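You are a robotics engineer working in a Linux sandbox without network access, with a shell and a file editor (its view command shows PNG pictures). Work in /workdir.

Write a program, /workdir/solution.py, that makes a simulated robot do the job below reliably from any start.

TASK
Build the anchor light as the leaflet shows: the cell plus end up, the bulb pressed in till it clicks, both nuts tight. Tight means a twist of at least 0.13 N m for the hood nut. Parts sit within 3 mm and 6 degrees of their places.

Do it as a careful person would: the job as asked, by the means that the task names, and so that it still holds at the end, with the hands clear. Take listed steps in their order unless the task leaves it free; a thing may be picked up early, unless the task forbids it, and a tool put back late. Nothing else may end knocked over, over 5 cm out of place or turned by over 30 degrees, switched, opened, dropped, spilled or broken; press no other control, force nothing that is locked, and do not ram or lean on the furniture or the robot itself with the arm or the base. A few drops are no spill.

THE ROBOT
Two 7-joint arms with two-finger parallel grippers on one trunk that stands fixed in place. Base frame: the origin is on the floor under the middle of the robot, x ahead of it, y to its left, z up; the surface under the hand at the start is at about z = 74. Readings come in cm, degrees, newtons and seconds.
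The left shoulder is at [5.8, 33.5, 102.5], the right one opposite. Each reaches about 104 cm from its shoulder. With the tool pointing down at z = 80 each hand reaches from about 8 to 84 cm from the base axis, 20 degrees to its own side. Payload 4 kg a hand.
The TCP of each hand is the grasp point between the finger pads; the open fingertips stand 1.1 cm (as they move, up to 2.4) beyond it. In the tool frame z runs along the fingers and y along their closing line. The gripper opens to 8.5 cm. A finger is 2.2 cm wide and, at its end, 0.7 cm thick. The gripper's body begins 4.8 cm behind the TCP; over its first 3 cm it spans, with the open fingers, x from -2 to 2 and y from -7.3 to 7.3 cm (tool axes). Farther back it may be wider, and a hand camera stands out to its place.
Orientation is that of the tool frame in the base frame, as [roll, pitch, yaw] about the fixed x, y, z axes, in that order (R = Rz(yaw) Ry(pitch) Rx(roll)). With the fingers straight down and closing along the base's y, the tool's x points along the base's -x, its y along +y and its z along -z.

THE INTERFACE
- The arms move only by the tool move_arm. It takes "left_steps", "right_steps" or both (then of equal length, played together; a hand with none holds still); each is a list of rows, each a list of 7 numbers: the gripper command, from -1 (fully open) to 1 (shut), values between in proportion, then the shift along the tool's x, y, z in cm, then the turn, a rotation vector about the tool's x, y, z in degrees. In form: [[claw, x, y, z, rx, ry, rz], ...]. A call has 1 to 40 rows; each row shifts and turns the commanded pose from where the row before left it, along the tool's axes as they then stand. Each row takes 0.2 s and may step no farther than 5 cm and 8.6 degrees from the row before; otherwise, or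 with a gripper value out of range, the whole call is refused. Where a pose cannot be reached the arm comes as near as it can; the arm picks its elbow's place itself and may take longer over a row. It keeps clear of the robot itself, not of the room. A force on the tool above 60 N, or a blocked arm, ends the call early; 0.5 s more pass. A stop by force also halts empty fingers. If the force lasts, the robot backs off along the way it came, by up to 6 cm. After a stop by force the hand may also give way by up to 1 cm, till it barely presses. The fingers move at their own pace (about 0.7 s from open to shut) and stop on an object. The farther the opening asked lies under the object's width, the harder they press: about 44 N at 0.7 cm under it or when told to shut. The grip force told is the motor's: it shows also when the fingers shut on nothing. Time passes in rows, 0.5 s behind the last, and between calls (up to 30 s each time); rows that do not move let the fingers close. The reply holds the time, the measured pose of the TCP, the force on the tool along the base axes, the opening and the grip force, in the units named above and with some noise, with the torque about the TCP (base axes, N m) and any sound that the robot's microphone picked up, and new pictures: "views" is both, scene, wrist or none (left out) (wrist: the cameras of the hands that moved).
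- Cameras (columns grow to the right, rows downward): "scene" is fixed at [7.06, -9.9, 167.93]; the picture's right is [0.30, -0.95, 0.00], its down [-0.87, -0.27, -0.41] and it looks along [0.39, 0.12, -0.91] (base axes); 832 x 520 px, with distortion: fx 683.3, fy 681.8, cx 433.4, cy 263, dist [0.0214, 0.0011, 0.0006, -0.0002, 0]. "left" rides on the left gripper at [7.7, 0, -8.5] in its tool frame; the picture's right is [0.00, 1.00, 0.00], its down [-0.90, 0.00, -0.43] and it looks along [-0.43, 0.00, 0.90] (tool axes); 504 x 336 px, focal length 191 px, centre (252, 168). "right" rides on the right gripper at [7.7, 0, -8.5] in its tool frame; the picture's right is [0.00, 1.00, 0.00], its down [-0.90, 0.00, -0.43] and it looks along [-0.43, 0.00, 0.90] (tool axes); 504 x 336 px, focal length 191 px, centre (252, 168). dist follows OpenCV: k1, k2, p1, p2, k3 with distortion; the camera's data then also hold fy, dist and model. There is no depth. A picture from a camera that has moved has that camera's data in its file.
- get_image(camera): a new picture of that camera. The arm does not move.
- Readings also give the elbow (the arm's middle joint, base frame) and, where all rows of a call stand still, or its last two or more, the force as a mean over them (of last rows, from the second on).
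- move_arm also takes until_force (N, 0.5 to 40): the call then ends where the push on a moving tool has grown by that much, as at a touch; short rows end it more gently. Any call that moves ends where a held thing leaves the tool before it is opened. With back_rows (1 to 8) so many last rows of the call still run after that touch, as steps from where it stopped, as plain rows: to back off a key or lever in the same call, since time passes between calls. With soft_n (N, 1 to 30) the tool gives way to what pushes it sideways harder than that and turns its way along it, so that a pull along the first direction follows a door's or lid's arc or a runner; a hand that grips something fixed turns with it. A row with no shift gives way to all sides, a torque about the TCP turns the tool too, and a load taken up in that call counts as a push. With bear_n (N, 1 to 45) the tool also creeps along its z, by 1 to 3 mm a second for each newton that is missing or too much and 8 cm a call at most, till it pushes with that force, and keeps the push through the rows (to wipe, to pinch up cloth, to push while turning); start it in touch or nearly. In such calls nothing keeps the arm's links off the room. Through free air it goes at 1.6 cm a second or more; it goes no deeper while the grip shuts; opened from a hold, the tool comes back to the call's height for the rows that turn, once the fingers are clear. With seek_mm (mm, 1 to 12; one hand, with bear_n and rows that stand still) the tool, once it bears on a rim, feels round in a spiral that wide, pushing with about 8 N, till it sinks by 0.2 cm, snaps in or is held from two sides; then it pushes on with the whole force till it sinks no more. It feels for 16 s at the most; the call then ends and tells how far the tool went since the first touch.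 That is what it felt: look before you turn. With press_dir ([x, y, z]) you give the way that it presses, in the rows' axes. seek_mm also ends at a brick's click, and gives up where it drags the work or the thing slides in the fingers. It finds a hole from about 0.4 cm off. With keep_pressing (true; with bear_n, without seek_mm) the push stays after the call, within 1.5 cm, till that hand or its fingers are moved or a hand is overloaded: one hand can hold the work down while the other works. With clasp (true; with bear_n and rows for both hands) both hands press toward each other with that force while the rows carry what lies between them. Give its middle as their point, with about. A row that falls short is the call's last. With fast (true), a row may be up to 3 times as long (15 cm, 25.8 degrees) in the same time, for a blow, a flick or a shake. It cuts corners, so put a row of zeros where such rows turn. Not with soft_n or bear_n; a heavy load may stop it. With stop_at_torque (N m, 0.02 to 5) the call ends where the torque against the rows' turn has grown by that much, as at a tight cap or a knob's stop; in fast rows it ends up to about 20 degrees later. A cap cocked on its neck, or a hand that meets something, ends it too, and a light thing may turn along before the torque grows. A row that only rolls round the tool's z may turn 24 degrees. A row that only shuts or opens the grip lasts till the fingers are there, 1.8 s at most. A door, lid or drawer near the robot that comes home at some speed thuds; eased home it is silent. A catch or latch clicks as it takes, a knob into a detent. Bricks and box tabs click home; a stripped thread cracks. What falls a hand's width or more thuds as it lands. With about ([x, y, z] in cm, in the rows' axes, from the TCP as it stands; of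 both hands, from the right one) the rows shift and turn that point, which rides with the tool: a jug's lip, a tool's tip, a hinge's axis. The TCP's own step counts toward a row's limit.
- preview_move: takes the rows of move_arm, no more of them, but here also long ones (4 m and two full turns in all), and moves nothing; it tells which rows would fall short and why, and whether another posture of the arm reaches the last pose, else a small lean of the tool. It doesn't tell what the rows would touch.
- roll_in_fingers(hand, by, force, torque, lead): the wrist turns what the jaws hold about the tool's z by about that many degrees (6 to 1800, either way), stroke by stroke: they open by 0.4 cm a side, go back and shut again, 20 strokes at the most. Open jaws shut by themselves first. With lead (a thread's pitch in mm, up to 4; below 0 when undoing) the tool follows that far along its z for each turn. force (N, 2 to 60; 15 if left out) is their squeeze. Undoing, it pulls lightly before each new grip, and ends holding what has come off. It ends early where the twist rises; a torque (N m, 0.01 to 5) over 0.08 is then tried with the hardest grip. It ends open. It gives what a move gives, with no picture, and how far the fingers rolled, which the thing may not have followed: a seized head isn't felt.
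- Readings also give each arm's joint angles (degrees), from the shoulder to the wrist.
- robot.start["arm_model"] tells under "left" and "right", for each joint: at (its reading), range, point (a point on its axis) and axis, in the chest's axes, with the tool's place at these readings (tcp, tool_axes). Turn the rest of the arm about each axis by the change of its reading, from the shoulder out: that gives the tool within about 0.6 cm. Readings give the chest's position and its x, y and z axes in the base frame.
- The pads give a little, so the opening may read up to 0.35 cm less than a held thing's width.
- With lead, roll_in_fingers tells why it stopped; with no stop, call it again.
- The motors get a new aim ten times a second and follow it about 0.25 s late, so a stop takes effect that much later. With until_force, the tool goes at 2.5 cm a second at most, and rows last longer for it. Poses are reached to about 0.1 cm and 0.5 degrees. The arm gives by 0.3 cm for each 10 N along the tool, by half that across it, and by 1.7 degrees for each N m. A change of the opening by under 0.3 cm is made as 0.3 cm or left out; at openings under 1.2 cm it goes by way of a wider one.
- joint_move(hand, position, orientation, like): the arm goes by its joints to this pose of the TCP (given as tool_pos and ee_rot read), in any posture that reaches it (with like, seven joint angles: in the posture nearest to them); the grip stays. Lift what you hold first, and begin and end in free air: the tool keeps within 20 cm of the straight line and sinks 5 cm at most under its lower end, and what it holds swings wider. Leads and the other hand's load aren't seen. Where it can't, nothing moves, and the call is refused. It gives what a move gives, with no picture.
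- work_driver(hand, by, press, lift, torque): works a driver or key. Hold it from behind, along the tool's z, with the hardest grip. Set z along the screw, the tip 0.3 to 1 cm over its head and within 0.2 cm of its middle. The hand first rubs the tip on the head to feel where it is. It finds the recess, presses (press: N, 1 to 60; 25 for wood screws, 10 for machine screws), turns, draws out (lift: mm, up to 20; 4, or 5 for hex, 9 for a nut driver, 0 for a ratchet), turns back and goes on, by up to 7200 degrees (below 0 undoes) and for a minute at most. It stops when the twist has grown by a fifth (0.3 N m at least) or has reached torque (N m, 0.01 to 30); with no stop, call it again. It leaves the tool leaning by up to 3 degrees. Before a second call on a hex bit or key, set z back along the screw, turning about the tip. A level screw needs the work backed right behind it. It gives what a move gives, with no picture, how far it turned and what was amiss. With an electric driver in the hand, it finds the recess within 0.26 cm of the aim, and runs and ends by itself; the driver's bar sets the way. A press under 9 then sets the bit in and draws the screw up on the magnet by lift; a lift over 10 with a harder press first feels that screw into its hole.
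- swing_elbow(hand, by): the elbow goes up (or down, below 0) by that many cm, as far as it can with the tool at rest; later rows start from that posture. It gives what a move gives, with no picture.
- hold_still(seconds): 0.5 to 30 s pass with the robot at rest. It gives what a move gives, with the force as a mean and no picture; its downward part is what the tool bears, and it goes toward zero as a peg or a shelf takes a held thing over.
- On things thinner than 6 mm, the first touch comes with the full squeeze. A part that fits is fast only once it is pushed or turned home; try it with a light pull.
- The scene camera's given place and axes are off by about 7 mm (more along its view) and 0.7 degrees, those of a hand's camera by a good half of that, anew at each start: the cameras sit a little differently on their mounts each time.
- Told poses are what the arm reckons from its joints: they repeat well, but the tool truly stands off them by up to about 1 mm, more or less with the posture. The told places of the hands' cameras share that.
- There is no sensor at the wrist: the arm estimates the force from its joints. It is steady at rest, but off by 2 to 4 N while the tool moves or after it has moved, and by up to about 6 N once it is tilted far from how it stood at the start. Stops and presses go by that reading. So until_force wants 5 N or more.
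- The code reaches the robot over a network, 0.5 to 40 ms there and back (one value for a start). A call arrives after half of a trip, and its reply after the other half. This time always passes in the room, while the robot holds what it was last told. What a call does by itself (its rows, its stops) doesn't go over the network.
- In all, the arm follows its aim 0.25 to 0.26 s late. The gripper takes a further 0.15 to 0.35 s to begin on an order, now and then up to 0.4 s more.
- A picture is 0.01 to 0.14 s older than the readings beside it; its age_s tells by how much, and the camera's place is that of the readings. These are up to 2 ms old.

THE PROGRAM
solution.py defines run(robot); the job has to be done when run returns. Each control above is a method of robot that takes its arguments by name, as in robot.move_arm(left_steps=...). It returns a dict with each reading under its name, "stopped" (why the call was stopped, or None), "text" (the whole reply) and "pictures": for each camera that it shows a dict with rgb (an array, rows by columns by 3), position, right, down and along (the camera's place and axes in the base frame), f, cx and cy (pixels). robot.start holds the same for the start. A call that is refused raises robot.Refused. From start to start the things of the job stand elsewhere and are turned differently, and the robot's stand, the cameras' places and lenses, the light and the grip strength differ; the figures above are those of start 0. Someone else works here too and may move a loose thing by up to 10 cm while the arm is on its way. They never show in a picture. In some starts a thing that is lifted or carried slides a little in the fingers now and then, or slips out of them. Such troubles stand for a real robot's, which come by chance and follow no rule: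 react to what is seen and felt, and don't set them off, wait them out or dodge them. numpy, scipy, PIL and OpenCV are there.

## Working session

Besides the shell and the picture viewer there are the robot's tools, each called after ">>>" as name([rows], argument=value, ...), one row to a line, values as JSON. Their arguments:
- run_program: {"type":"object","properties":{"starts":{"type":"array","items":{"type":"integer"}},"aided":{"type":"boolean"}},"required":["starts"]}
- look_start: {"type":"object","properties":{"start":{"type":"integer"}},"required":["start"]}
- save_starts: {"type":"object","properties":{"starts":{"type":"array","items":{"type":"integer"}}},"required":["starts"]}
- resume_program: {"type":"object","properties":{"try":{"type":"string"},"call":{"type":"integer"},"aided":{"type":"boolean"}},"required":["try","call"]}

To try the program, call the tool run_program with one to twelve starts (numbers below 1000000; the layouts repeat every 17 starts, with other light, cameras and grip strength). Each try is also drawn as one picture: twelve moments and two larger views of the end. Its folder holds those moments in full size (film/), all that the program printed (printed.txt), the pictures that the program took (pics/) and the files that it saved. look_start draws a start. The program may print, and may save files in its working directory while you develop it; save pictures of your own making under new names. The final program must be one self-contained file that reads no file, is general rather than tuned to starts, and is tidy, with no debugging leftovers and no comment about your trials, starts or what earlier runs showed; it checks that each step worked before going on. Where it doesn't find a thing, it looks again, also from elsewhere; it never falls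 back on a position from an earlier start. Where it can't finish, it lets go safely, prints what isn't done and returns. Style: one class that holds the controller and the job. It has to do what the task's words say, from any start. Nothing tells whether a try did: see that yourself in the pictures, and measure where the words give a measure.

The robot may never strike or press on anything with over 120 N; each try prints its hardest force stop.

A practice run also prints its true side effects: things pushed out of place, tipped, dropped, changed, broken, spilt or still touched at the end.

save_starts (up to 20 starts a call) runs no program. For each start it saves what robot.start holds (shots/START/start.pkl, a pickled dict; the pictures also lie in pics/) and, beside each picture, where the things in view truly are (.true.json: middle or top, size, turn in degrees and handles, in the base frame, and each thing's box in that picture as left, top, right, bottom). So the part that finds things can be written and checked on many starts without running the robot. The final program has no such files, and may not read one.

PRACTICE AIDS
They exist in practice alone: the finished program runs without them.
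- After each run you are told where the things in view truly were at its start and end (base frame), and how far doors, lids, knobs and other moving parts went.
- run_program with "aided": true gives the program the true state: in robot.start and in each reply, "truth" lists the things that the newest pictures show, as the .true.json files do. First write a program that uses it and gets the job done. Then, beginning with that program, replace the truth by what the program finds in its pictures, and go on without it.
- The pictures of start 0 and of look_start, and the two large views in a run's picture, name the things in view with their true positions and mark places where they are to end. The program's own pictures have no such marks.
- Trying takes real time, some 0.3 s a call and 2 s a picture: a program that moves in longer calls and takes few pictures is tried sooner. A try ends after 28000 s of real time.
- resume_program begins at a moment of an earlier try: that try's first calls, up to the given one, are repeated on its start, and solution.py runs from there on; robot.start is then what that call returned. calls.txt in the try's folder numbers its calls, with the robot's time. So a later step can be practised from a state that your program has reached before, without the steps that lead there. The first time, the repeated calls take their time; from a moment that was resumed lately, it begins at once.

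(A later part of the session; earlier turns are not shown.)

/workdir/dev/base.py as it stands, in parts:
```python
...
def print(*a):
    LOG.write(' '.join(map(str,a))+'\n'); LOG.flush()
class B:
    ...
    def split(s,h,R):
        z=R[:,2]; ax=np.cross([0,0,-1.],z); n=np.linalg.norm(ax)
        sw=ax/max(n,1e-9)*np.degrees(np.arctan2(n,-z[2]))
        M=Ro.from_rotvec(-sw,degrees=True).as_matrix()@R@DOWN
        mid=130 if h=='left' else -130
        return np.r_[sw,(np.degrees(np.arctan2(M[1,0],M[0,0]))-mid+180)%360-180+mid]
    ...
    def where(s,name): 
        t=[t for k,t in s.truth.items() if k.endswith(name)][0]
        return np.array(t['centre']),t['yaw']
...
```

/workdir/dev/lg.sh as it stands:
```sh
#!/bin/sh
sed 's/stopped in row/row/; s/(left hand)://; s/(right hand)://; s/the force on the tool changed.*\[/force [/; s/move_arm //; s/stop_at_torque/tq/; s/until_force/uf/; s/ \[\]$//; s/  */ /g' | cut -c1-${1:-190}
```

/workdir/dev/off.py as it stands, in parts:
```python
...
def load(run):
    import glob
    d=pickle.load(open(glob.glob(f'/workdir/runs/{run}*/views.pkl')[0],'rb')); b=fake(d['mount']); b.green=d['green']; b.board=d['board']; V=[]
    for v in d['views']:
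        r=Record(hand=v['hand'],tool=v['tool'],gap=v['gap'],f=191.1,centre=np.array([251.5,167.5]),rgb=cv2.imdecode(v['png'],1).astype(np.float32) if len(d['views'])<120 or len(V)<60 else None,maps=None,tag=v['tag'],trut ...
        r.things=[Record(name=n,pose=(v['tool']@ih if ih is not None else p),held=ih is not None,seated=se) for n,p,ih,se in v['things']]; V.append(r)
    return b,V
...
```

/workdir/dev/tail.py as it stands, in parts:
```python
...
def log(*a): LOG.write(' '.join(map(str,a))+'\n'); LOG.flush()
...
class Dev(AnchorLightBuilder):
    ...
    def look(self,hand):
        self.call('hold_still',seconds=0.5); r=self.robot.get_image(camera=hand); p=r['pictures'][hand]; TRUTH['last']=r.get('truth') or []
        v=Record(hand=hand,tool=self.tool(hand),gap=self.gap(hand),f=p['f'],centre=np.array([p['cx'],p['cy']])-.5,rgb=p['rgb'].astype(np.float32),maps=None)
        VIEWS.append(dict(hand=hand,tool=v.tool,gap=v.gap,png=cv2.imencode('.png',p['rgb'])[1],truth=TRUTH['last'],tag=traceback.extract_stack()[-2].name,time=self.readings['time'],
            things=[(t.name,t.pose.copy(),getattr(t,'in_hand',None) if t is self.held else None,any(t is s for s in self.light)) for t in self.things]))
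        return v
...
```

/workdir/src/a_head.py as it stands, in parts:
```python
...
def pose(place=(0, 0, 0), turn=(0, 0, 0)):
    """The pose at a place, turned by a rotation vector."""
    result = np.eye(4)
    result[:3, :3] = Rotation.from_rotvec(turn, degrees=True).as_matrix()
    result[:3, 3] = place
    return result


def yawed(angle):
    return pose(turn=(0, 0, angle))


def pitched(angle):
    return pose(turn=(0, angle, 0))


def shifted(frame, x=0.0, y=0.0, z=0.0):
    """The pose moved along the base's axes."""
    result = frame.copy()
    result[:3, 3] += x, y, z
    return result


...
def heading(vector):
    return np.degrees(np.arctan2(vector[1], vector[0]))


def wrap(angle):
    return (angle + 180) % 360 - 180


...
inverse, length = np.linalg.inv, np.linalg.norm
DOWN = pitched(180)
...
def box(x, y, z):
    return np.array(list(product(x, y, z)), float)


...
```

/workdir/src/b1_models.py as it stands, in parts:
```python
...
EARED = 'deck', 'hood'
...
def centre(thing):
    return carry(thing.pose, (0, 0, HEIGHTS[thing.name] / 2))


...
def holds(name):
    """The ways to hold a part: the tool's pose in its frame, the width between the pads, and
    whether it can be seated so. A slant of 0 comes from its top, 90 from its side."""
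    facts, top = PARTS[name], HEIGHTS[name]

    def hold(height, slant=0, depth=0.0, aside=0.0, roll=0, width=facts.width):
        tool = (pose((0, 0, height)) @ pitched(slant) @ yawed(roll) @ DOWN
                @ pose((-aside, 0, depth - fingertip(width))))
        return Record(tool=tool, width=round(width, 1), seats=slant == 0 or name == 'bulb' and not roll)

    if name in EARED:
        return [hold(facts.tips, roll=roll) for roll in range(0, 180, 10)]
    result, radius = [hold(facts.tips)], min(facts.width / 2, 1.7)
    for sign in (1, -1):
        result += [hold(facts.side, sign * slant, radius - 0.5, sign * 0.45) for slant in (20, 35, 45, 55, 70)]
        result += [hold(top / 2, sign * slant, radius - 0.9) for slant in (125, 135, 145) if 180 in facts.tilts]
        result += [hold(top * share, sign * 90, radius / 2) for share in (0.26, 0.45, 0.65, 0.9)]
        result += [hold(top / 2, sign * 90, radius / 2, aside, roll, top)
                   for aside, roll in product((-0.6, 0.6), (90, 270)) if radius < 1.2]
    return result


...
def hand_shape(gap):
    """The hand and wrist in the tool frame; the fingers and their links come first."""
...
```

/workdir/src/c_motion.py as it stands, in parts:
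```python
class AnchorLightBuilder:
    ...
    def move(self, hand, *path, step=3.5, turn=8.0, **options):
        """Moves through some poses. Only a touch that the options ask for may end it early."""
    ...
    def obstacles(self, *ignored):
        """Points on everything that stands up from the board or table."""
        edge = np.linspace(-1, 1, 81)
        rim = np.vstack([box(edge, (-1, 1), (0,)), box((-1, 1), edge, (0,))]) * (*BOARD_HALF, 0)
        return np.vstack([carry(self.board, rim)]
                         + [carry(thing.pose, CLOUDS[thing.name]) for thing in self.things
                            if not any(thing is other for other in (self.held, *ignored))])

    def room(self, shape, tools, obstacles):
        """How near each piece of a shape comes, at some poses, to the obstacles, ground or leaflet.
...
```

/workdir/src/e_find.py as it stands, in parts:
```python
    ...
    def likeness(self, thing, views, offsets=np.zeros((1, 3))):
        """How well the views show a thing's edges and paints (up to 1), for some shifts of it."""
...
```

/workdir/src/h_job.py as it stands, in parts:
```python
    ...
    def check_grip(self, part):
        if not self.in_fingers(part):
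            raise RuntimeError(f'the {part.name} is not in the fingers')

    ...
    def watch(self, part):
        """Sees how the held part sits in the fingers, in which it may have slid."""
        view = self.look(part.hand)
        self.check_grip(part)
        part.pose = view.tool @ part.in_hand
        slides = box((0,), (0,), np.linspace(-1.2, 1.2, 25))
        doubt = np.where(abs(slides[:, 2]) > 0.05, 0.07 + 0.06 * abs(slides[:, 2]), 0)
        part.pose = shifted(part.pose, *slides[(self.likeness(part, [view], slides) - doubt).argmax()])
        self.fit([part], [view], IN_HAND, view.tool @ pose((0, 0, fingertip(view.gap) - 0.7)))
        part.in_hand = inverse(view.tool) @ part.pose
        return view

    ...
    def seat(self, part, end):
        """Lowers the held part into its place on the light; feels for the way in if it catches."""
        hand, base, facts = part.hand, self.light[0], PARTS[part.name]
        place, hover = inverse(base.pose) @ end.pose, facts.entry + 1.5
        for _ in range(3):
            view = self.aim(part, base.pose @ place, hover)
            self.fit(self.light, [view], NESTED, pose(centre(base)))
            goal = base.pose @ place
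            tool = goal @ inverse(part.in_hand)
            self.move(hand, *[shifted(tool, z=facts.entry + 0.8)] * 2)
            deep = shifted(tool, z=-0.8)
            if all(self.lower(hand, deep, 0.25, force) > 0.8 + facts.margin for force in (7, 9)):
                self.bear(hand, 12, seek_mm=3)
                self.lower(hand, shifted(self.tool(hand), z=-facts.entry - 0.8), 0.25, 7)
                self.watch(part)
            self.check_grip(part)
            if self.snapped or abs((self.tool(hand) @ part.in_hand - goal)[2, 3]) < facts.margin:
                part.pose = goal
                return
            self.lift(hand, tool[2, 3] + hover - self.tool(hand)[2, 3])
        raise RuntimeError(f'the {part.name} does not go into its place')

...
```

```bash
cd /workdir; cat runs/023_start42/log.txt | dev/lg.sh | awk '/PLAN deck/{f=1} /PLAN bulb/{f=0} f' | head -90
```

```text
PLAN deck left seats=True [45.89 14.49 79.93] lean 0 yaw 176 cost 0.1 open 4.6 -> [46.5 -0.09 85.1 ] lean 0 yaw 80 cost 0.5 open 3.6 3.9s t=128.5
 settle deck v18 0.80 [45.89 14.51 76.86] err [-0.01 0.01 -0.04] tilt 0/0 yaw -0.2
 lower 0.07 [-0.07 0.02]
 gap 2.44 43.4 Tz 0.11 yaw 175
 gap 2.44 43.2 Tz 0.0 yaw 175
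 gap 2.32 43.7 Tz -0.05 yaw 80
 fit/watch deck v19 0.49 moved [-0.02 0.01 -0.03] [-0. -0.76 -1.39] err [-0.01 -0.01 0.04] tilt 1/0 yaw -11.8
 fit/seat base v19 0.52 moved [-0.06 0.03 0. ] [0. 0.01 0.07] err [-0.07 -0.05 0.1 ] tilt 0/0 yaw 0.2
 {'uf': 7} left [46.54 -0.03 93.24] F [-0.4, -0.4, -0.3] Tz -0.12 g 2.32 t 150.8 | row 7 force
 lower 8.90 [ 0.08 -0.06]
 {'uf': 9} left [46.53 -0.02 93.24] F [-0.8, -0.3, 0.0] Tz -0.05 g 2.32 t 152.1 | row 4 force
 lower 8.90 [ 0.07 -0.05]
 {'bear_n': 12, 'seek_mm': 3} left [46.41 -0.02 92.57] F [-0.9, 0.4, 0.7] Tz 0.03 g 2.32 t 162.3 | row 6 it sank and bears again, or is held from two 
 {'uf': 7} left [46.42 -0.02 92.55] F [-0.7, 0.8, 1.0] Tz -0.03 g 2.32 t 163.5 | row 3 force
 lower 8.88 [0.01 0. ]
 gap 2.32 43.6 Tz -0.02 yaw 80
 fit/watch deck v20 0.47 moved [ 0.02 0. -0.02] [ 0.04 0.87 -0.74] err [-0. 0.01 0.02] tilt 10/11 yaw -11.5
 gap 2.32 43.6 Tz -0.02 yaw 80
 gap 2.32 43.6 Tz -0.08 yaw 79
 fit/watch deck v21 0.50 moved [-0.01 0. 0. ] [ 0. -0.21 0.07] err [-0.03 0.04 0.03] tilt 1/1 yaw -10.7
 fit/seat base v21 0.52 moved [-0.01 -0.01 0. ] [0. 0.02 0.02] err [-0.08 -0.06 0.11] tilt 0/0 yaw 0.3
 {'uf': 7} left [46.52 -0.01 93.2 ] F [0.4, 0.7, -0.6] Tz 0.02 g 2.32 t 173.0 | row 6 force
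 lower 8.88 [ 0.06 -0. ]
 {'uf': 9} left [46.53 -0.04 93.2 ] F [0.5, 0.4, -0.4] Tz 0.06 g 2.32 t 174.2 | row 4 force
 lower 8.88 [ 0.07 -0.03]
 {'bear_n': 12, 'seek_mm': 3} left [46.43 -0.35 93.19] F [-0.5, 0.1, 7.8] Tz 0.07 g 2.32 t 191.4 | 
 {'uf': 7} left [46.46 -0.27 93.19] F [-0.2, 0.8, 0.5] Tz -0.1 g 2.32 t 192.6 | row 3 force
 lower 8.90 [0.03 0.08]
 gap 2.32 44.0 Tz -0.12 yaw 78
 fit/watch deck v22 0.49 moved [-0.04 0. 0.04] [0. 0.02 0.03] err [ 0.03 0.07 -0.04] tilt 0/0 yaw -11.2
 gap 2.32 44.0 Tz -0.12 yaw 78
 gap 2.32 43.4 Tz 0.03 yaw 79
 fit/watch deck v23 0.49 moved [ 0.01 0. -0.02] [ 0. -0.52 0.29] err [-0.05 0.03 -0. ] tilt 1/0 yaw -10.9
 fit/seat base v23 0.51 moved [0.01 0. 0. ] [0.01 0.02 0.03] err [-0.07 -0.06 0.11] tilt 0/0 yaw 0.3
 {'uf': 7} left [46.47 0.01 93.21] F [-0.1, 0.4, 0.6] Tz -0.02 g 2.32 t 201.7 | row 6 force
 lower 8.87 [-0.01 0.02]
 {'uf': 9} left [46.48 0.01 93.21] F [-0.4, 0.9, -0.1] Tz -0.02 g 2.32 t 203.0 | row 4 force
 lower 8.87 [0. 0.02]
 {'bear_n': 12, 'seek_mm': 3} left [46.21 -0. 92.57] F [-0.4, 1.1, 0.8] Tz 0.01 g 2.32 t 211.6 | row 6 it sank and bears again, or is held from two 
 {'uf': 7} left [46.22 -0.02 92.55] F [-0.6, 1.1, 0.8] Tz -0.05 g 2.32 t 212.8 | row 3 force
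 lower 8.88 [ 0.01 -0.02]
 gap 2.32 44.1 Tz -0.01 yaw 78
 fit/watch deck v24 0.47 moved [ 0.02 -0.01 -0.02] [ 0.05 0.45 -0.98] err [0.03 0.04 0.03] tilt 9/10 yaw -10.5
 gap 2.32 44.1 Tz -0.01 yaw 78
TROUBLE RuntimeError: the deck does not go into its place 214.9
 gap 2.32 43.6 Tz 0.13 yaw 138
 fit/watch deck v25 0.59 moved [-0.01 0.01 0.07] [ 0.01 0.8 -0.22] err [-0.1 -0. -0.12] tilt 1/1 yaw -9.8
 {'uf': 6} left [46.5 15.17 80. ] F [-0.3, 0.5, 0.7] Tz 0.02 g 2.32 t 229.7 | row 12 force
 lower 0.34 [0.02 0.01]
 search deck r13 v27 0.82 [46.48 15.16 76.85] tilt 0 err [-0.02 -0.04 -0.05] tilt 0/0 yaw 1.2 1.6s
PLAN deck left seats=True [46.49 15.15 79.91] lean 0 yaw 161 cost 0.1 open 4.6 -> [46.45 -0.07 85.1 ] lean 0 yaw 90 cost 0.4 open 3.6 3.6s t=242.7
 settle deck v28 0.77 [46.5 15.15 76.85] err [-0. -0.05 -0.05] tilt 0/0 yaw 0.3
 lower -0.04 [ 0. -0.02]
 gap 2.48 44.1 Tz -0.09 yaw 160
 gap 2.48 44.2 Tz -0.07 yaw 160
 gap 2.48 43.5 Tz -0.05 yaw 90
 fit/watch deck v29 0.66 moved [-0.07 0.01 0.09] [ 0.02 -0.14 -4.34] err [-0.04 -0. 0.04] tilt 0/0 yaw -1.2
 fit/seat base v29 0.52 moved [ 0. -0.06 0. ] [-0.01 0.01 0.17] err [-0.06 -0.12 0.11] tilt 0/0 yaw 0.5
 {'uf': 7} left [46.44 -0.14 85.01] F [0.5, 0.4, 0.3] Tz -0.02 g 2.48 t 271.4 | row 39 force
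 lower 0.66 [-0.01 0.06]
 gap 2.48 43.8 Tz -0.02 yaw 86
 confirm deck v30 0.70 err [ 0.03 -0.02 0.14] tilt 0/0 yaw -0.5
 confirm deck v30 0.49 err [ 0.03 -0.02 0.14] tilt 0/0 yaw -0.5
 search bulb r13 v32 0.63 [47.65 27.25 74.94] tilt 90 err [-0.05 -0.05 0.04] tilt 90/90 0.7s
```

```bash
cd /workdir; wc -l /tmp/moved1.txt; grep -c relay /tmp/moved1.txt; grep "NOPLAN\|Error" /tmp/moved1.txt; for s in 48 38 40 41 42 43; do echo == $s; cat runs/023_start$s/log.txt | dev/lg.sh | grep "TROUBLE\|TWIST\|seek_mm\|PLAN bulb\|snap\|unreach"; done
```

```text
238 /tmp/moved1.txt
19
22 deck [-18.8  30.1] gap 10.9 **NOPLAN** 25s
24 bulb [-8.9 25.5] gap 3.4 **NOPLAN** 37s
28 cell [-12.1   8.8] gap 1.8 **NOPLAN** 23s
29 bulb [-1.8 25.2] gap 5.9 **NOPLAN** 39s
32 bulb [-11.1  25.5] gap 5.0 **NOPLAN** 40s
== 48
PLAN bulb left seats=False [32.93 11.47 77.71] lean 0 yaw 55 cost 2.2 open 4.1 -> [47.07 8.5 77.72] lean 0 yaw 210 cost 0.7 open 3.1 55.0s t=198.5
PLAN bulb left seats=True [47.92 8.97 77.68] lean 35 yaw 209 cost 2.5 open 4.1 -> [ 44.72 -10.16 86.44] lean 55 yaw 190 cost 8.5 open 3.1 5.0s t=254.2
 {'bear_n': 30} left [ 46.48 -10.08 89.15] F [-6.8, 5.5, 30.3] Tz 0.08 g 0.0 t 306.1 | ['heard: snap']
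 TWIST 10 723.8
 TWIST 4 771.1
 TWIST 13 791.7
TROUBLE NoneType: None 795.7
== 38
PLAN bulb left seats=True [58.9 22.67 77.67] lean 35 yaw 104 cost 5.2 open 2.4 -> [44.65 -0.37 86.3 ] lean 55 yaw 10 cost 7.7 open 3.1 4.8s t=180.5
 {'bear_n': 22} left [46.59 -0.1 89.21] F [-2.4, 1.3, 21.6] Tz 0.17 g 0.0 t 225.9 | ['heard: snap']
 TWIST 33 607.2
 TWIST 37 660.2
 TWIST 2 676.0
TROUBLE NoneType: None 679.6
== 40
TROUBLE RuntimeError: the cell has been moved 92.2
PLAN bulb left seats=True [40.35 17.09 77.5 ] lean 45 yaw 249 cost 5.6 open 3.0 -> [49.9 -5.04 86.6 ] lean 45 yaw 180 cost 6.4 open 3.1 12.1s t=211.2
 {'bear_n': 22} left [51.67 -5.17 89.23] F [-1.9, 2.8, 21.5] Tz 0.13 g 0.0 t 257.9 | ['heard: snap']
 TWIST 21 720.8
 TWIST 21 773.0
 TWIST 25 794.5
TROUBLE NoneType: None 798.7
== 41
PLAN bulb left seats=False [35.75 27.64 77.47] lean 0 yaw 62 cost 3.0 open 6.9 -> [49.81 23.24 77.48] lean 0 yaw 180 cost 0.1 open 5.9 49.6s t=176.4
PLAN bulb left seats=True [50.44 24.98 77.68] lean 35 yaw 88 cost 2.7 open 4.1 -> [39.74 4.66 86.31] lean 55 yaw 10 cost 8.2 open 3.1 5.1s t=230.8
 {'bear_n': 12, 'seek_mm': 3} left [39.41 4.45 86.29] F [-0.8, 2.1, 6.2] Tz -0.48 g 1.87 t 275.6 | row 6 it sank and bears again, or is held from two 
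 {'bear_n': 30} left [41.41 4.79 89.17] F [-3.3, 3.8, 29.9] Tz 0.09 g 0.0 t 296.2 | ['heard: snap']
TROUBLE RuntimeError: the lens has been moved 325.2
TROUBLE RuntimeError: the right arm stopped: row 4 the held thing left the tool; the commanded pose is now the measured one 422.5
 TWIST 5 750.9
 TWIST 2 797.5
 TWIST 2 812.7
TROUBLE NoneType: None 816.4
== 42
 {'bear_n': 12, 'seek_mm': 3} left [46.41 -0.02 92.57] F [-0.9, 0.4, 0.7] Tz 0.03 g 2.32 t 162.3 | row 6 it sank and bears again, or is held from two 
 {'bear_n': 12, 'seek_mm': 3} left [46.43 -0.35 93.19] F [-0.5, 0.1, 7.8] Tz 0.07 g 2.32 t 191.4 | 
 {'bear_n': 12, 'seek_mm': 3} left [46.21 -0. 92.57] F [-0.4, 1.1, 0.8] Tz 0.01 g 2.32 t 211.6 | row 6 it sank and bears again, or is held from two 
TROUBLE RuntimeError: the deck does not go into its place 214.9
PLAN bulb left seats=False [48.31 28.16 76.82] lean 0 yaw 234 cost 1.6 open 4.1 -> [50.97 17.01 77.72] lean 0 yaw 90 cost 0.1 open 3.1 34.7s t=286.9
PLAN bulb left seats=True [51.18 19.76 77.69] lean 35 yaw 88 cost 2.4 open 4.1 -> [44.67 -0.46 86.36] lean 55 yaw 10 cost 7.7 open 3.1 4.1s t=338.6
 {'bear_n': 22} left [46.46 -0.1 89.17] F [-3.9, 4.1, 21.6] Tz 0.0 g 0.0 t 383.8 | ['heard: snap']
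 TWIST 26 784.1
 TWIST 173 846.3
 TWIST 25 867.1
TROUBLE NoneType: None 870.8
== 43
PLAN bulb left seats=False [55.85 28.27 77.47] lean 0 yaw 207 cost 1.0 open 6.9 -> [52.15 19.76 77.48] lean 0 yaw 150 cost 0.1 open 5.9 48.3s t=176.1
PLAN bulb left seats=True [52.72 21.8 77.53] lean 45 yaw 239 cost 3.7 open 4.1 -> [49.79 4.9 86.63] lean 45 yaw 180 cost 7.2 open 3.1 5.0s t=229.2
 {'bear_n': 30} left [51.62 4.8 89.17] F [-3.9, 3.2, 29.0] Tz 0.09 g 0.0 t 281.9 | ['heard: snap']
TROUBLE RuntimeError: the lens has been moved 309.0
 TWIST 34 729.6
 TWIST 11 780.7
 TWIST 31 808.7
TROUBLE NoneType: None 812.7
```

```bash
cd /workdir; grep -l crack runs/02*/log.txt; python3 - <<'E'
def sub(f,a,b):
    s=open(f).read(); assert s.count(a)==1,(f,a,s.count(a)); open(f,'w').write(s.replace(a,b))
sub('src/b1_models.py','''    def hold(height, slant=0, depth=0.0, aside=0.0, roll=0, width=facts.width):
        tool = (pose((0, 0, height)) @ pitched(slant) @ yawed(roll) @ DOWN
''','''    def hold(height, slant=0, depth=0.0, aside=0.0, roll=0, width=facts.width, spin=0):
        tool = (pose((0, 0, height), (0, 0, spin)) @ pitched(slant) @ yawed(roll) @ DOWN
''')
sub('src/b1_models.py','''        return [hold(facts.tips, roll=roll) for roll in range(0, 180, 10)]
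''','''        return ([hold(facts.tips, spin=spin) for spin in range(0, 180, 10)]
                + [hold(facts.tips + 0.4, slant, spin=spin)
                   for slant, spin in product((-20, 20), range(0, 180, 30))])
''')
sub('src/b1_models.py',"product((-0.6, 0.6), (90, 270))","product((-0.9, -0.5, 0.5, 0.9), (90, 270))")
sub('src/h_job.py','''        """Sees how the held part sits in the fingers, in which it may have slid."""
        view = self.look(part.hand)
        self.check_grip(part)
        part.pose = view.tool @ part.in_hand
        slides = box((0,), (0,), np.linspace(-1.2, 1.2, 25))
        doubt = np.where(abs(slides[:, 2]) > 0.05, 0.07 + 0.06 * abs(slides[:, 2]), 0)
        part.pose = shifted(part.pose, *slides[(self.likeness(part, [view], slides) - doubt).argmax()])
''','''        """Sees how the held part sits in the fingers, in which it may have slid or turned."""
        view, guesses = self.look(part.hand), []
        self.check_grip(part)
        slides = box((0,), (0,), np.linspace(-1.2, 1.2, 25))
        doubt = np.where(abs(slides[:, 2]) > 0.05, 0.07 + 0.06 * abs(slides[:, 2]), 0)
        for spin in range(-30, 31, 3) if part.name in EARED else (0,):
            part.pose = view.tool @ part.in_hand @ yawed(spin)
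            scores = self.likeness(part, [view], slides) - doubt
            guesses.append((scores.max(), shifted(part.pose, *slides[scores.argmax()])))
        part.pose = max(guesses, key=lambda guess: guess[0])[1]
''')
sub('src/h_job.py','''            tool = goal @ inverse(part.in_hand)
            self.move(hand, *[shifted(tool, z=facts.entry + 0.8)] * 2)
''','''            tool = goal @ inverse(part.in_hand)
            if self.room(hand_shape(part.hold.width)[2:], [tool], self.obstacles()).min() < 0.1:
                raise RuntimeError(f'the {part.name} sits too askew in the fingers')
            self.move(hand, *[shifted(tool, z=facts.entry + 0.8)] * 2)
''')
E
cat > /tmp/w.py <<'E'
exec(open('/workdir/dev/off.py').read())
import glob
for f in sorted(glob.glob('/workdir/runs/02[23]*/views.pkl')):
    b,V=load(f.split('/')[3]); out=[]
    for v in V:
        if v.tag!='watch' or v.rgb is None: continue
        b.things=v.things; p=[t for t in v.things if t.held][0]
        if p.name not in EARED: continue
        p.hand=v.hand; p.in_hand=inverse(v.tool)@p.pose; b.look=lambda h:v; b.check_grip=lambda p:None
        t=[t for t in v.truth if t['name'].endswith(p.name)][0]; e=lambda:wrap(2*(heading(p.pose[:,0])-t['yaw']))/2
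        e0=e(); b.watch(p); out.append(f"{p.name} {e0:.0f}>{e():.1f} d{length(centre(p)-t['centre']):.2f}")
    print(f.split('/')[3],' | '.join(out))
E
python3 /tmp/w.py; (OMP_NUM_THREADS=1 nice python3 dev/evalmoved.py 1 > /tmp/moved1.txt 2>&1 &)
```

```text
022_start36 deck -0>-0.4 d0.09 | hood 1>1.2 d0.09
022_start37 deck 1>-0.1 d0.08 | hood 0>0.2 d0.06
022_start46 deck 1>-0.3 d0.05 | hood -1>-0.6 d0.11
022_start48 deck -0>-0.3 d0.12 | hood 0>0.5 d0.06
023_start38 deck -5>-0.3 d0.07 | hood 0>0.9 d0.10
023_start40 deck 1>0.2 d0.09 | hood 0>1.3 d0.03
023_start41 deck 0>0.2 d0.05 | hood 0>0.6 d0.14
023_start42 deck -13>-0.1 d0.02 | deck -12>-0.9 d0.02 | deck -11>0.1 d0.06 | deck -11>-0.6 d0.05 | deck -11>0.0 d0.06 | deck -11>-0.5 d0.05 | deck -10>0.2 d0.13 | deck -6>-0.7 d0.05 | hood 0>0.5 d0.14
023_start43 deck -0>-0.4 d0.02 | hood 0>-0.3 d0.07
023_start48 deck 0>-0.1 d0.07 | hood -0>-0.2 d0.07
```

```bash
cd /workdir; python3 - <<'E'
import glob,re,collections
C=collections.defaultdict(list);S=collections.defaultdict(list);H=collections.defaultdict(list);W=collections.defaultdict(list);L=collections.defaultdict(list)
for f in sorted(glob.glob('runs/02[1-9]*/log.txt')):
    ls=open(f).read().splitlines(); c=[l.split() for l in ls if l.startswith('  confirm')]
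    for a,b in zip(c[::2],c[1::2]): C[a[1]].append(f'{a[3]}/{b[3]}')
    cur=None
    for l in ls:
        w=l.split()
        if l.startswith('  search') and w[2]=='r13': S[w[1]].append(float(w[4]))
        if l.startswith('  settle'): H[w[1]].append(float(w[3]))
        if l.startswith('  fit/watch'): W[w[1]].append(float(w[3])); cur=w[1]; first=True
        if l.startswith('PLAN'): cur=None
        if l.startswith('    lower') and cur and first: L[cur].append(float(w[1])); first=False
for n,d in(('confirm',C),('search',S),('hover',H),('watch',W),('lower',L)):
    print('==',n)
    for k,v in d.items(): print(k,*sorted(v))
E
```

```text
== confirm
cell 0.45/0.30 0.53/0.31 0.55/0.29 0.57/0.27 0.57/0.31 0.58/0.29 0.59/0.33 0.60/0.30 0.60/0.33 0.61/0.30 0.61/0.33 0.62/0.32 0.62/0.33 0.64/0.36
deck 0.61/0.46 0.62/0.47 0.66/0.50 0.67/0.52 0.69/0.46 0.69/0.49 0.69/0.50 0.70/0.49 0.70/0.49 0.70/0.50 0.71/0.50 0.71/0.51 0.72/0.52 0.72/0.53
bulb 0.47/0.11 0.48/0.12 0.48/0.48 0.48/0.48 0.49/0.11 0.49/0.38 0.49/0.48 0.50/0.10 0.52/0.51 0.52/0.51 0.53/0.12 0.54/0.17 0.56/0.54 0.61/0.47
lens 0.64/0.38 0.64/0.40 0.65/0.39 0.65/0.52 0.67/0.49 0.67/0.51 0.68/0.44 0.68/0.45 0.68/0.45 0.69/0.46 0.69/0.48 0.70/0.45 0.71/0.48
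hood 0.65/0.49 0.66/0.46 0.66/0.46 0.66/0.47 0.66/0.49 0.66/0.50 0.67/0.47 0.67/0.49 0.67/0.50 0.68/0.41 0.68/0.52 0.70/0.45 0.71/0.50
nut 0.53/0.32 0.54/0.33 0.54/0.33 0.54/0.37 0.55/0.30 0.56/0.23 0.56/0.26 0.56/0.34 0.56/0.35 0.57/0.28 0.57/0.30 0.58/0.25 0.58/0.28 0.60/0.29 0.60/0.33 0.61/0.34 0.61/0.38 0.62/0.31 0.62/0.35 0.62/0.39 0.63/0.32 0.63/0.33 0.63/0.34 0.63/0.35
== search
cell 0.68 0.68 0.68 0.69 0.72 0.73 0.74 0.74 0.74 0.75 0.75 0.75 0.75 0.76 0.76 0.76 0.77 0.77 0.77 0.78
deck 0.72 0.74 0.75 0.76 0.77 0.78 0.79 0.79 0.79 0.79 0.8 0.8 0.81 0.81 0.82 0.82 0.85
bulb 0.54 0.54 0.54 0.54 0.54 0.55 0.59 0.59 0.6 0.6 0.6 0.61 0.62 0.62 0.62 0.63 0.63 0.63 0.63 0.65 0.69 0.75
lens 0.63 0.66 0.67 0.67 0.67 0.68 0.68 0.69 0.69 0.7 0.7 0.71 0.72 0.72 0.73 0.76 0.76
hood 0.69 0.69 0.69 0.7 0.7 0.71 0.72 0.72 0.72 0.74 0.76 0.76 0.78 0.78
nut 0.48 0.5 0.52 0.54 0.56 0.57 0.57 0.58 0.58 0.59 0.6 0.6 0.61 0.69 0.7 0.71 0.74 0.74 0.75 0.75 0.75 0.76 0.76 0.76 0.77 0.77 0.77 0.79 0.79 0.79 0.79 0.8 0.8 0.8 0.8 0.8 0.8 0.8 0.81 0.81 0.81 0.81 0.81 0.81 0.81 0.82
== hover
base 0.63 0.63 0.63 0.63 0.64 0.64 0.64 0.64 0.64 0.64 0.65 0.65 0.65 0.66
cell 0.15 0.17 0.52 0.52 0.6 0.65 0.66 0.68 0.69 0.69 0.71 0.71 0.73 0.74 0.75 0.76 0.76 0.76
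deck 0.11 0.67 0.68 0.7 0.7 0.73 0.74 0.74 0.75 0.76 0.77 0.78 0.78 0.79 0.79 0.8
bulb 0.41 0.47 0.54 0.54 0.55 0.55 0.55 0.56 0.56 0.56 0.57 0.58 0.58 0.58 0.59 0.61 0.63 0.66 0.67 0.67 0.68 0.71
lens 0.14 0.19 0.64 0.71 0.72 0.73 0.74 0.74 0.74 0.75 0.77 0.77 0.77 0.77 0.78
hood 0.69 0.69 0.69 0.69 0.69 0.7 0.72 0.72 0.72 0.74 0.75 0.75 0.76 0.77
nut 0.42 0.45 0.46 0.5 0.5 0.52 0.53 0.55 0.56 0.56 0.58 0.6 0.61 0.61 0.61 0.63 0.63 0.63 0.63 0.63 0.64 0.65 0.65 0.66 0.67 0.67 0.68 0.68 0.68 0.69 0.69 0.69 0.69 0.69 0.69 0.69 0.7 0.71
== watch
cell 0.57 0.58 0.58 0.58 0.59 0.6 0.62 0.62 0.63 0.63 0.63 0.63 0.64 0.65 0.69 0.69
deck 0.47 0.47 0.49 0.49 0.49 0.5 0.59 0.61 0.61 0.63 0.64 0.65 0.66 0.66 0.66 0.67 0.67 0.68 0.7 0.71 0.71
bulb 0.32 0.39 0.39 0.41 0.41 0.42 0.43 0.45 0.46 0.47 0.47 0.48 0.49 0.49 0.51 0.53 0.59 0.6 0.66 0.66 0.67 0.67 0.69
lens 0.63 0.64 0.65 0.7 0.71 0.74 0.74 0.75 0.75 0.76 0.76 0.76 0.78
hood 0.56 0.6 0.61 0.62 0.62 0.63 0.63 0.64 0.64 0.64 0.64 0.67 0.67
nut 0.11 0.25 0.37 0.37 0.37 0.37 0.38 0.38 0.38 0.38 0.39 0.39 0.4 0.4 0.4 0.41 0.41 0.41 0.41 0.42 0.42 0.43 0.43 0.45 0.45 0.46 0.47 0.47 0.48 0.49 0.49 0.49 0.5 0.51 0.51 0.51 0.52 0.52 0.54 0.55 0.55 0.57 0.72
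== lower
cell 0.18 0.19 0.55 0.58 0.66 0.66 0.67 0.67 0.68 0.72 0.72 0.73 0.74 0.74 0.74 0.77
deck 0.34 0.55 0.66 0.66 0.66 0.67 0.68 0.69 0.69 0.7 0.7 0.7 0.7 0.74 0.75 8.87 8.88 8.9
bulb 0.37 0.39 0.4 0.4 0.41 0.43 0.44 0.5 0.65 0.7 0.81 0.81 0.81 0.82 0.83 0.83 0.84 0.87 0.89 0.94 0.97 0.99 2.31
lens 0.61 0.65 0.72 0.73 0.74 0.74 0.76 0.76 0.78 0.79 0.79 0.79 0.83
hood 0.6 0.61 0.67 0.67 0.7 0.71 0.71 0.73 0.74 0.74 0.75 0.83 0.86
nut -0.01 0.32 0.33 0.34 0.37 0.39 0.42 0.43 0.45 0.48 0.49 0.49 0.59 0.63 0.64 0.65 0.65 0.66 0.67 0.68 0.69 0.69 0.7 0.71 0.71 0.71 0.72 0.72 0.72 0.73 0.74 0.75 0.75 0.76 0.76 0.77 0.78 0.8 1.23 1.37 1.5
```

```bash
cd /workdir; grep "fit/watch nut" runs/02[1-9]*/log.txt | awk '$5<0.3' | cut -c1-170; grep "fit/watch bulb" runs/02[1-9]*/log.txt | awk '$5<0.42' | cut -c1-170; cat runs/023_start41/log.txt | dev/lg.sh | awk '/PLAN bulb left seats=True/{f=1} /PLAN lens/{f=0} f' | head -30; cat runs/023_start41/log.txt | dev/lg.sh | grep -B6 -A4 "left the tool" | head -40; grep "NOPLAN" /tmp/moved1.txt; wc -l /tmp/moved1.txt
```

```text
runs/021_start36/log.txt:  fit/watch nut v66 0.25 moved [ 0.02 -0.02 -0.02] [-0.01  0.04 -0.63] err [-0.35 -0.25  0.05] tilt 90/90
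runs/021_start36/log.txt:  fit/watch nut v70 0.11 moved [0.04 0.01 0.08] [-0.01  0.04  0.43] err [ 0.    0.02 -0.02] tilt 90/91
runs/021_start39/log.txt:  fit/watch bulb v24 0.41 moved [-0.04  0.01  0.04] [-0.01  0.23  0.09] err [ 0.07 -0.    0.05] tilt 0/1
runs/022_start46/log.txt:  fit/watch bulb v33 0.41 moved [-0.03  0.    0.08] [ 0.    0.21 -0.26] err [-0.05 -0.03 -0.04] tilt 1/1
runs/023_start41/log.txt:  fit/watch bulb v28 0.39 moved [-0.01 -0.    0.2 ] [-0.    0.07  0.06] err [-0.23 -0.11 -0.03] tilt 0/8
runs/023_start41/log.txt:  fit/watch bulb v29 0.32 moved [-0.03 -0.    0.03] [-0.    0.21  0.02] err [ 0.   -0.04  0.06] tilt 1/3
runs/023_start42/log.txt:  fit/watch bulb v38 0.39 moved [-0.03  0.02  0.12] [-0.04  0.29  0.55] err [0.01 0.05 0.02] tilt 1/2
PLAN bulb left seats=True [50.44 24.98 77.68] lean 35 yaw 88 cost 2.7 open 4.1 -> [39.74 4.66 86.31] lean 55 yaw 10 cost 8.2 open 3.1 5.1s t=230.8
 settle bulb v27 0.54 [50.42 23.32 75.88] err [0.02 0.02 0.08] tilt 90/90
 lower -0.03 [-0. -0.]
 gap 1.87 16.7 Tz -0.03 yaw 90
 gap 1.87 17.2 Tz -0.1 yaw 90
 gap 1.87 16.8 Tz -0.15 yaw 10
 fit/watch bulb v28 0.39 moved [-0.01 -0. 0.2 ] [-0. 0.07 0.06] err [-0.23 -0.11 -0.03] tilt 0/8
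 fit/seat base v28 0.59 moved [-0.11 -0.1 -0.04] [-0.15 -0.06 -0.09] err [-0.1 -0.11 0.02] tilt 0/0 yaw 0.2
 {'uf': 7} left [39.44 4.58 88.38] F [-3.0, 1.3, 2.6] Tz -0.17 g 1.87 t 259.3 | row 7 force
 lower 2.31 [-0.04 0.03]
 {'uf': 9} left [39.53 4.57 88.43] F [-2.7, 1.4, 1.5] Tz -0.25 g 1.87 t 260.6 | row 4 force
 lower 2.36 [0.05 0.02]
 {'bear_n': 12, 'seek_mm': 3} left [39.41 4.45 86.29] F [-0.8, 2.1, 6.2] Tz -0.48 g 1.87 t 275.6 | row 6 it sank and bears again, or is held from two 
 {'uf': 7} left [39.42 4.45 86.28] F [-1.7, 2.6, 5.6] Tz -0.5 g 1.87 t 276.8 | row 3 force
 lower 2.49 [0.01 0. ]
 gap 1.87 17.0 Tz -0.5 yaw 14
 fit/watch bulb v29 0.32 moved [-0.03 -0. 0.03] [-0. 0.21 0.02] err [ 0. -0.04 0.06] tilt 1/3
 gap 1.87 17.0 Tz -0.5 yaw 14
 confirm bulb v30 0.48 err [-0.1 -0.2 -0. ] tilt 0/0
 confirm bulb v30 0.12 err [-0.1 -0.2 -0. ] tilt 0/0
 {'uf': 6} left [41.39 4.89 89.31] F [-1.2, -0.7, 2.6] Tz 0.1 g 0.0 t 291.0 | row 13 force
 lower 0.81 [-0.02 -0.01]
 {'bear_n': 15} left [41.41 4.79 89.25] F [-1.9, 0.1, 14.2] Tz 0.08 g 0.0 t 292.7 | 
 {'bear_n': 22} left [41.52 4.74 89.23] F [-1.6, 0.5, 21.5] Tz 0.08 g 0.0 t 294.4 | 
 {'bear_n': 30} left [41.41 4.79 89.17] F [-3.3, 3.8, 29.9] Tz 0.09 g 0.0 t 296.2 | ['heard: snap']
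 search lens r13 v32 0.67 [30.12 -9.2 77.9 ] tilt 0 err [ 0.02 0.1 -0.1 ] tilt 0/0 1.6s
 confirm lens v40 0.44 err [-0.04 0.05 0.05] tilt 0/0
 search hood r13 v42 0.78 [ 51.1 -13.26 76.66] tilt 0 err [ 0.1 0.14 -0.04] tilt 0/0 yaw 0.6 1.2s
PLAN hood right seats=True [ 51.09 -13.26 79.5 ] lean 0 yaw -102 cost 0.1 open 5.1 -> [41.46 5.06 92.49] lean 0 yaw -140 cost 0.8 open 4.1 5.0s t=409.1
 settle hood v43 0.72 [ 51.08 -13.25 76.66] err [ 0.08 0.15 -0.04] tilt 0/0 yaw 0.6
 lower 0.01 [0.04 0.02]
 gap 2.83 45.9 Tz 0.02 yaw -102
 {} right [ 51.06 -13.24 83.97] F [0.4, 0.7, -1.8] Tz -0.03 g 1.37 t 422.5 | row 4 the held thing left the tool; the commanded 
TROUBLE RuntimeError: the right arm stopped: row 4 the held thing left the tool; the commanded pose is now the measured one 422.5
 search hood r13 v45 0.78 [ 51. -13.24 76.65] tilt 0 err [ 0.1 0.16 -0.05] tilt 0/0 yaw -0.3 1.2s
PLAN hood right seats=True [ 50.99 -13.24 79.49] lean 0 yaw -105 cost 0.1 open 5.1 -> [41.46 5.06 92.49] lean 0 yaw -140 cost 0.8 open 4.1 5.1s t=433.9
 settle hood v46 0.72 [ 51. -13.24 76.65] err [ 0.1 0.16 -0.05] tilt 0/0 yaw -0.1
 lower 0.03 [0.1 0.01]
27 /tmp/moved1.txt
```

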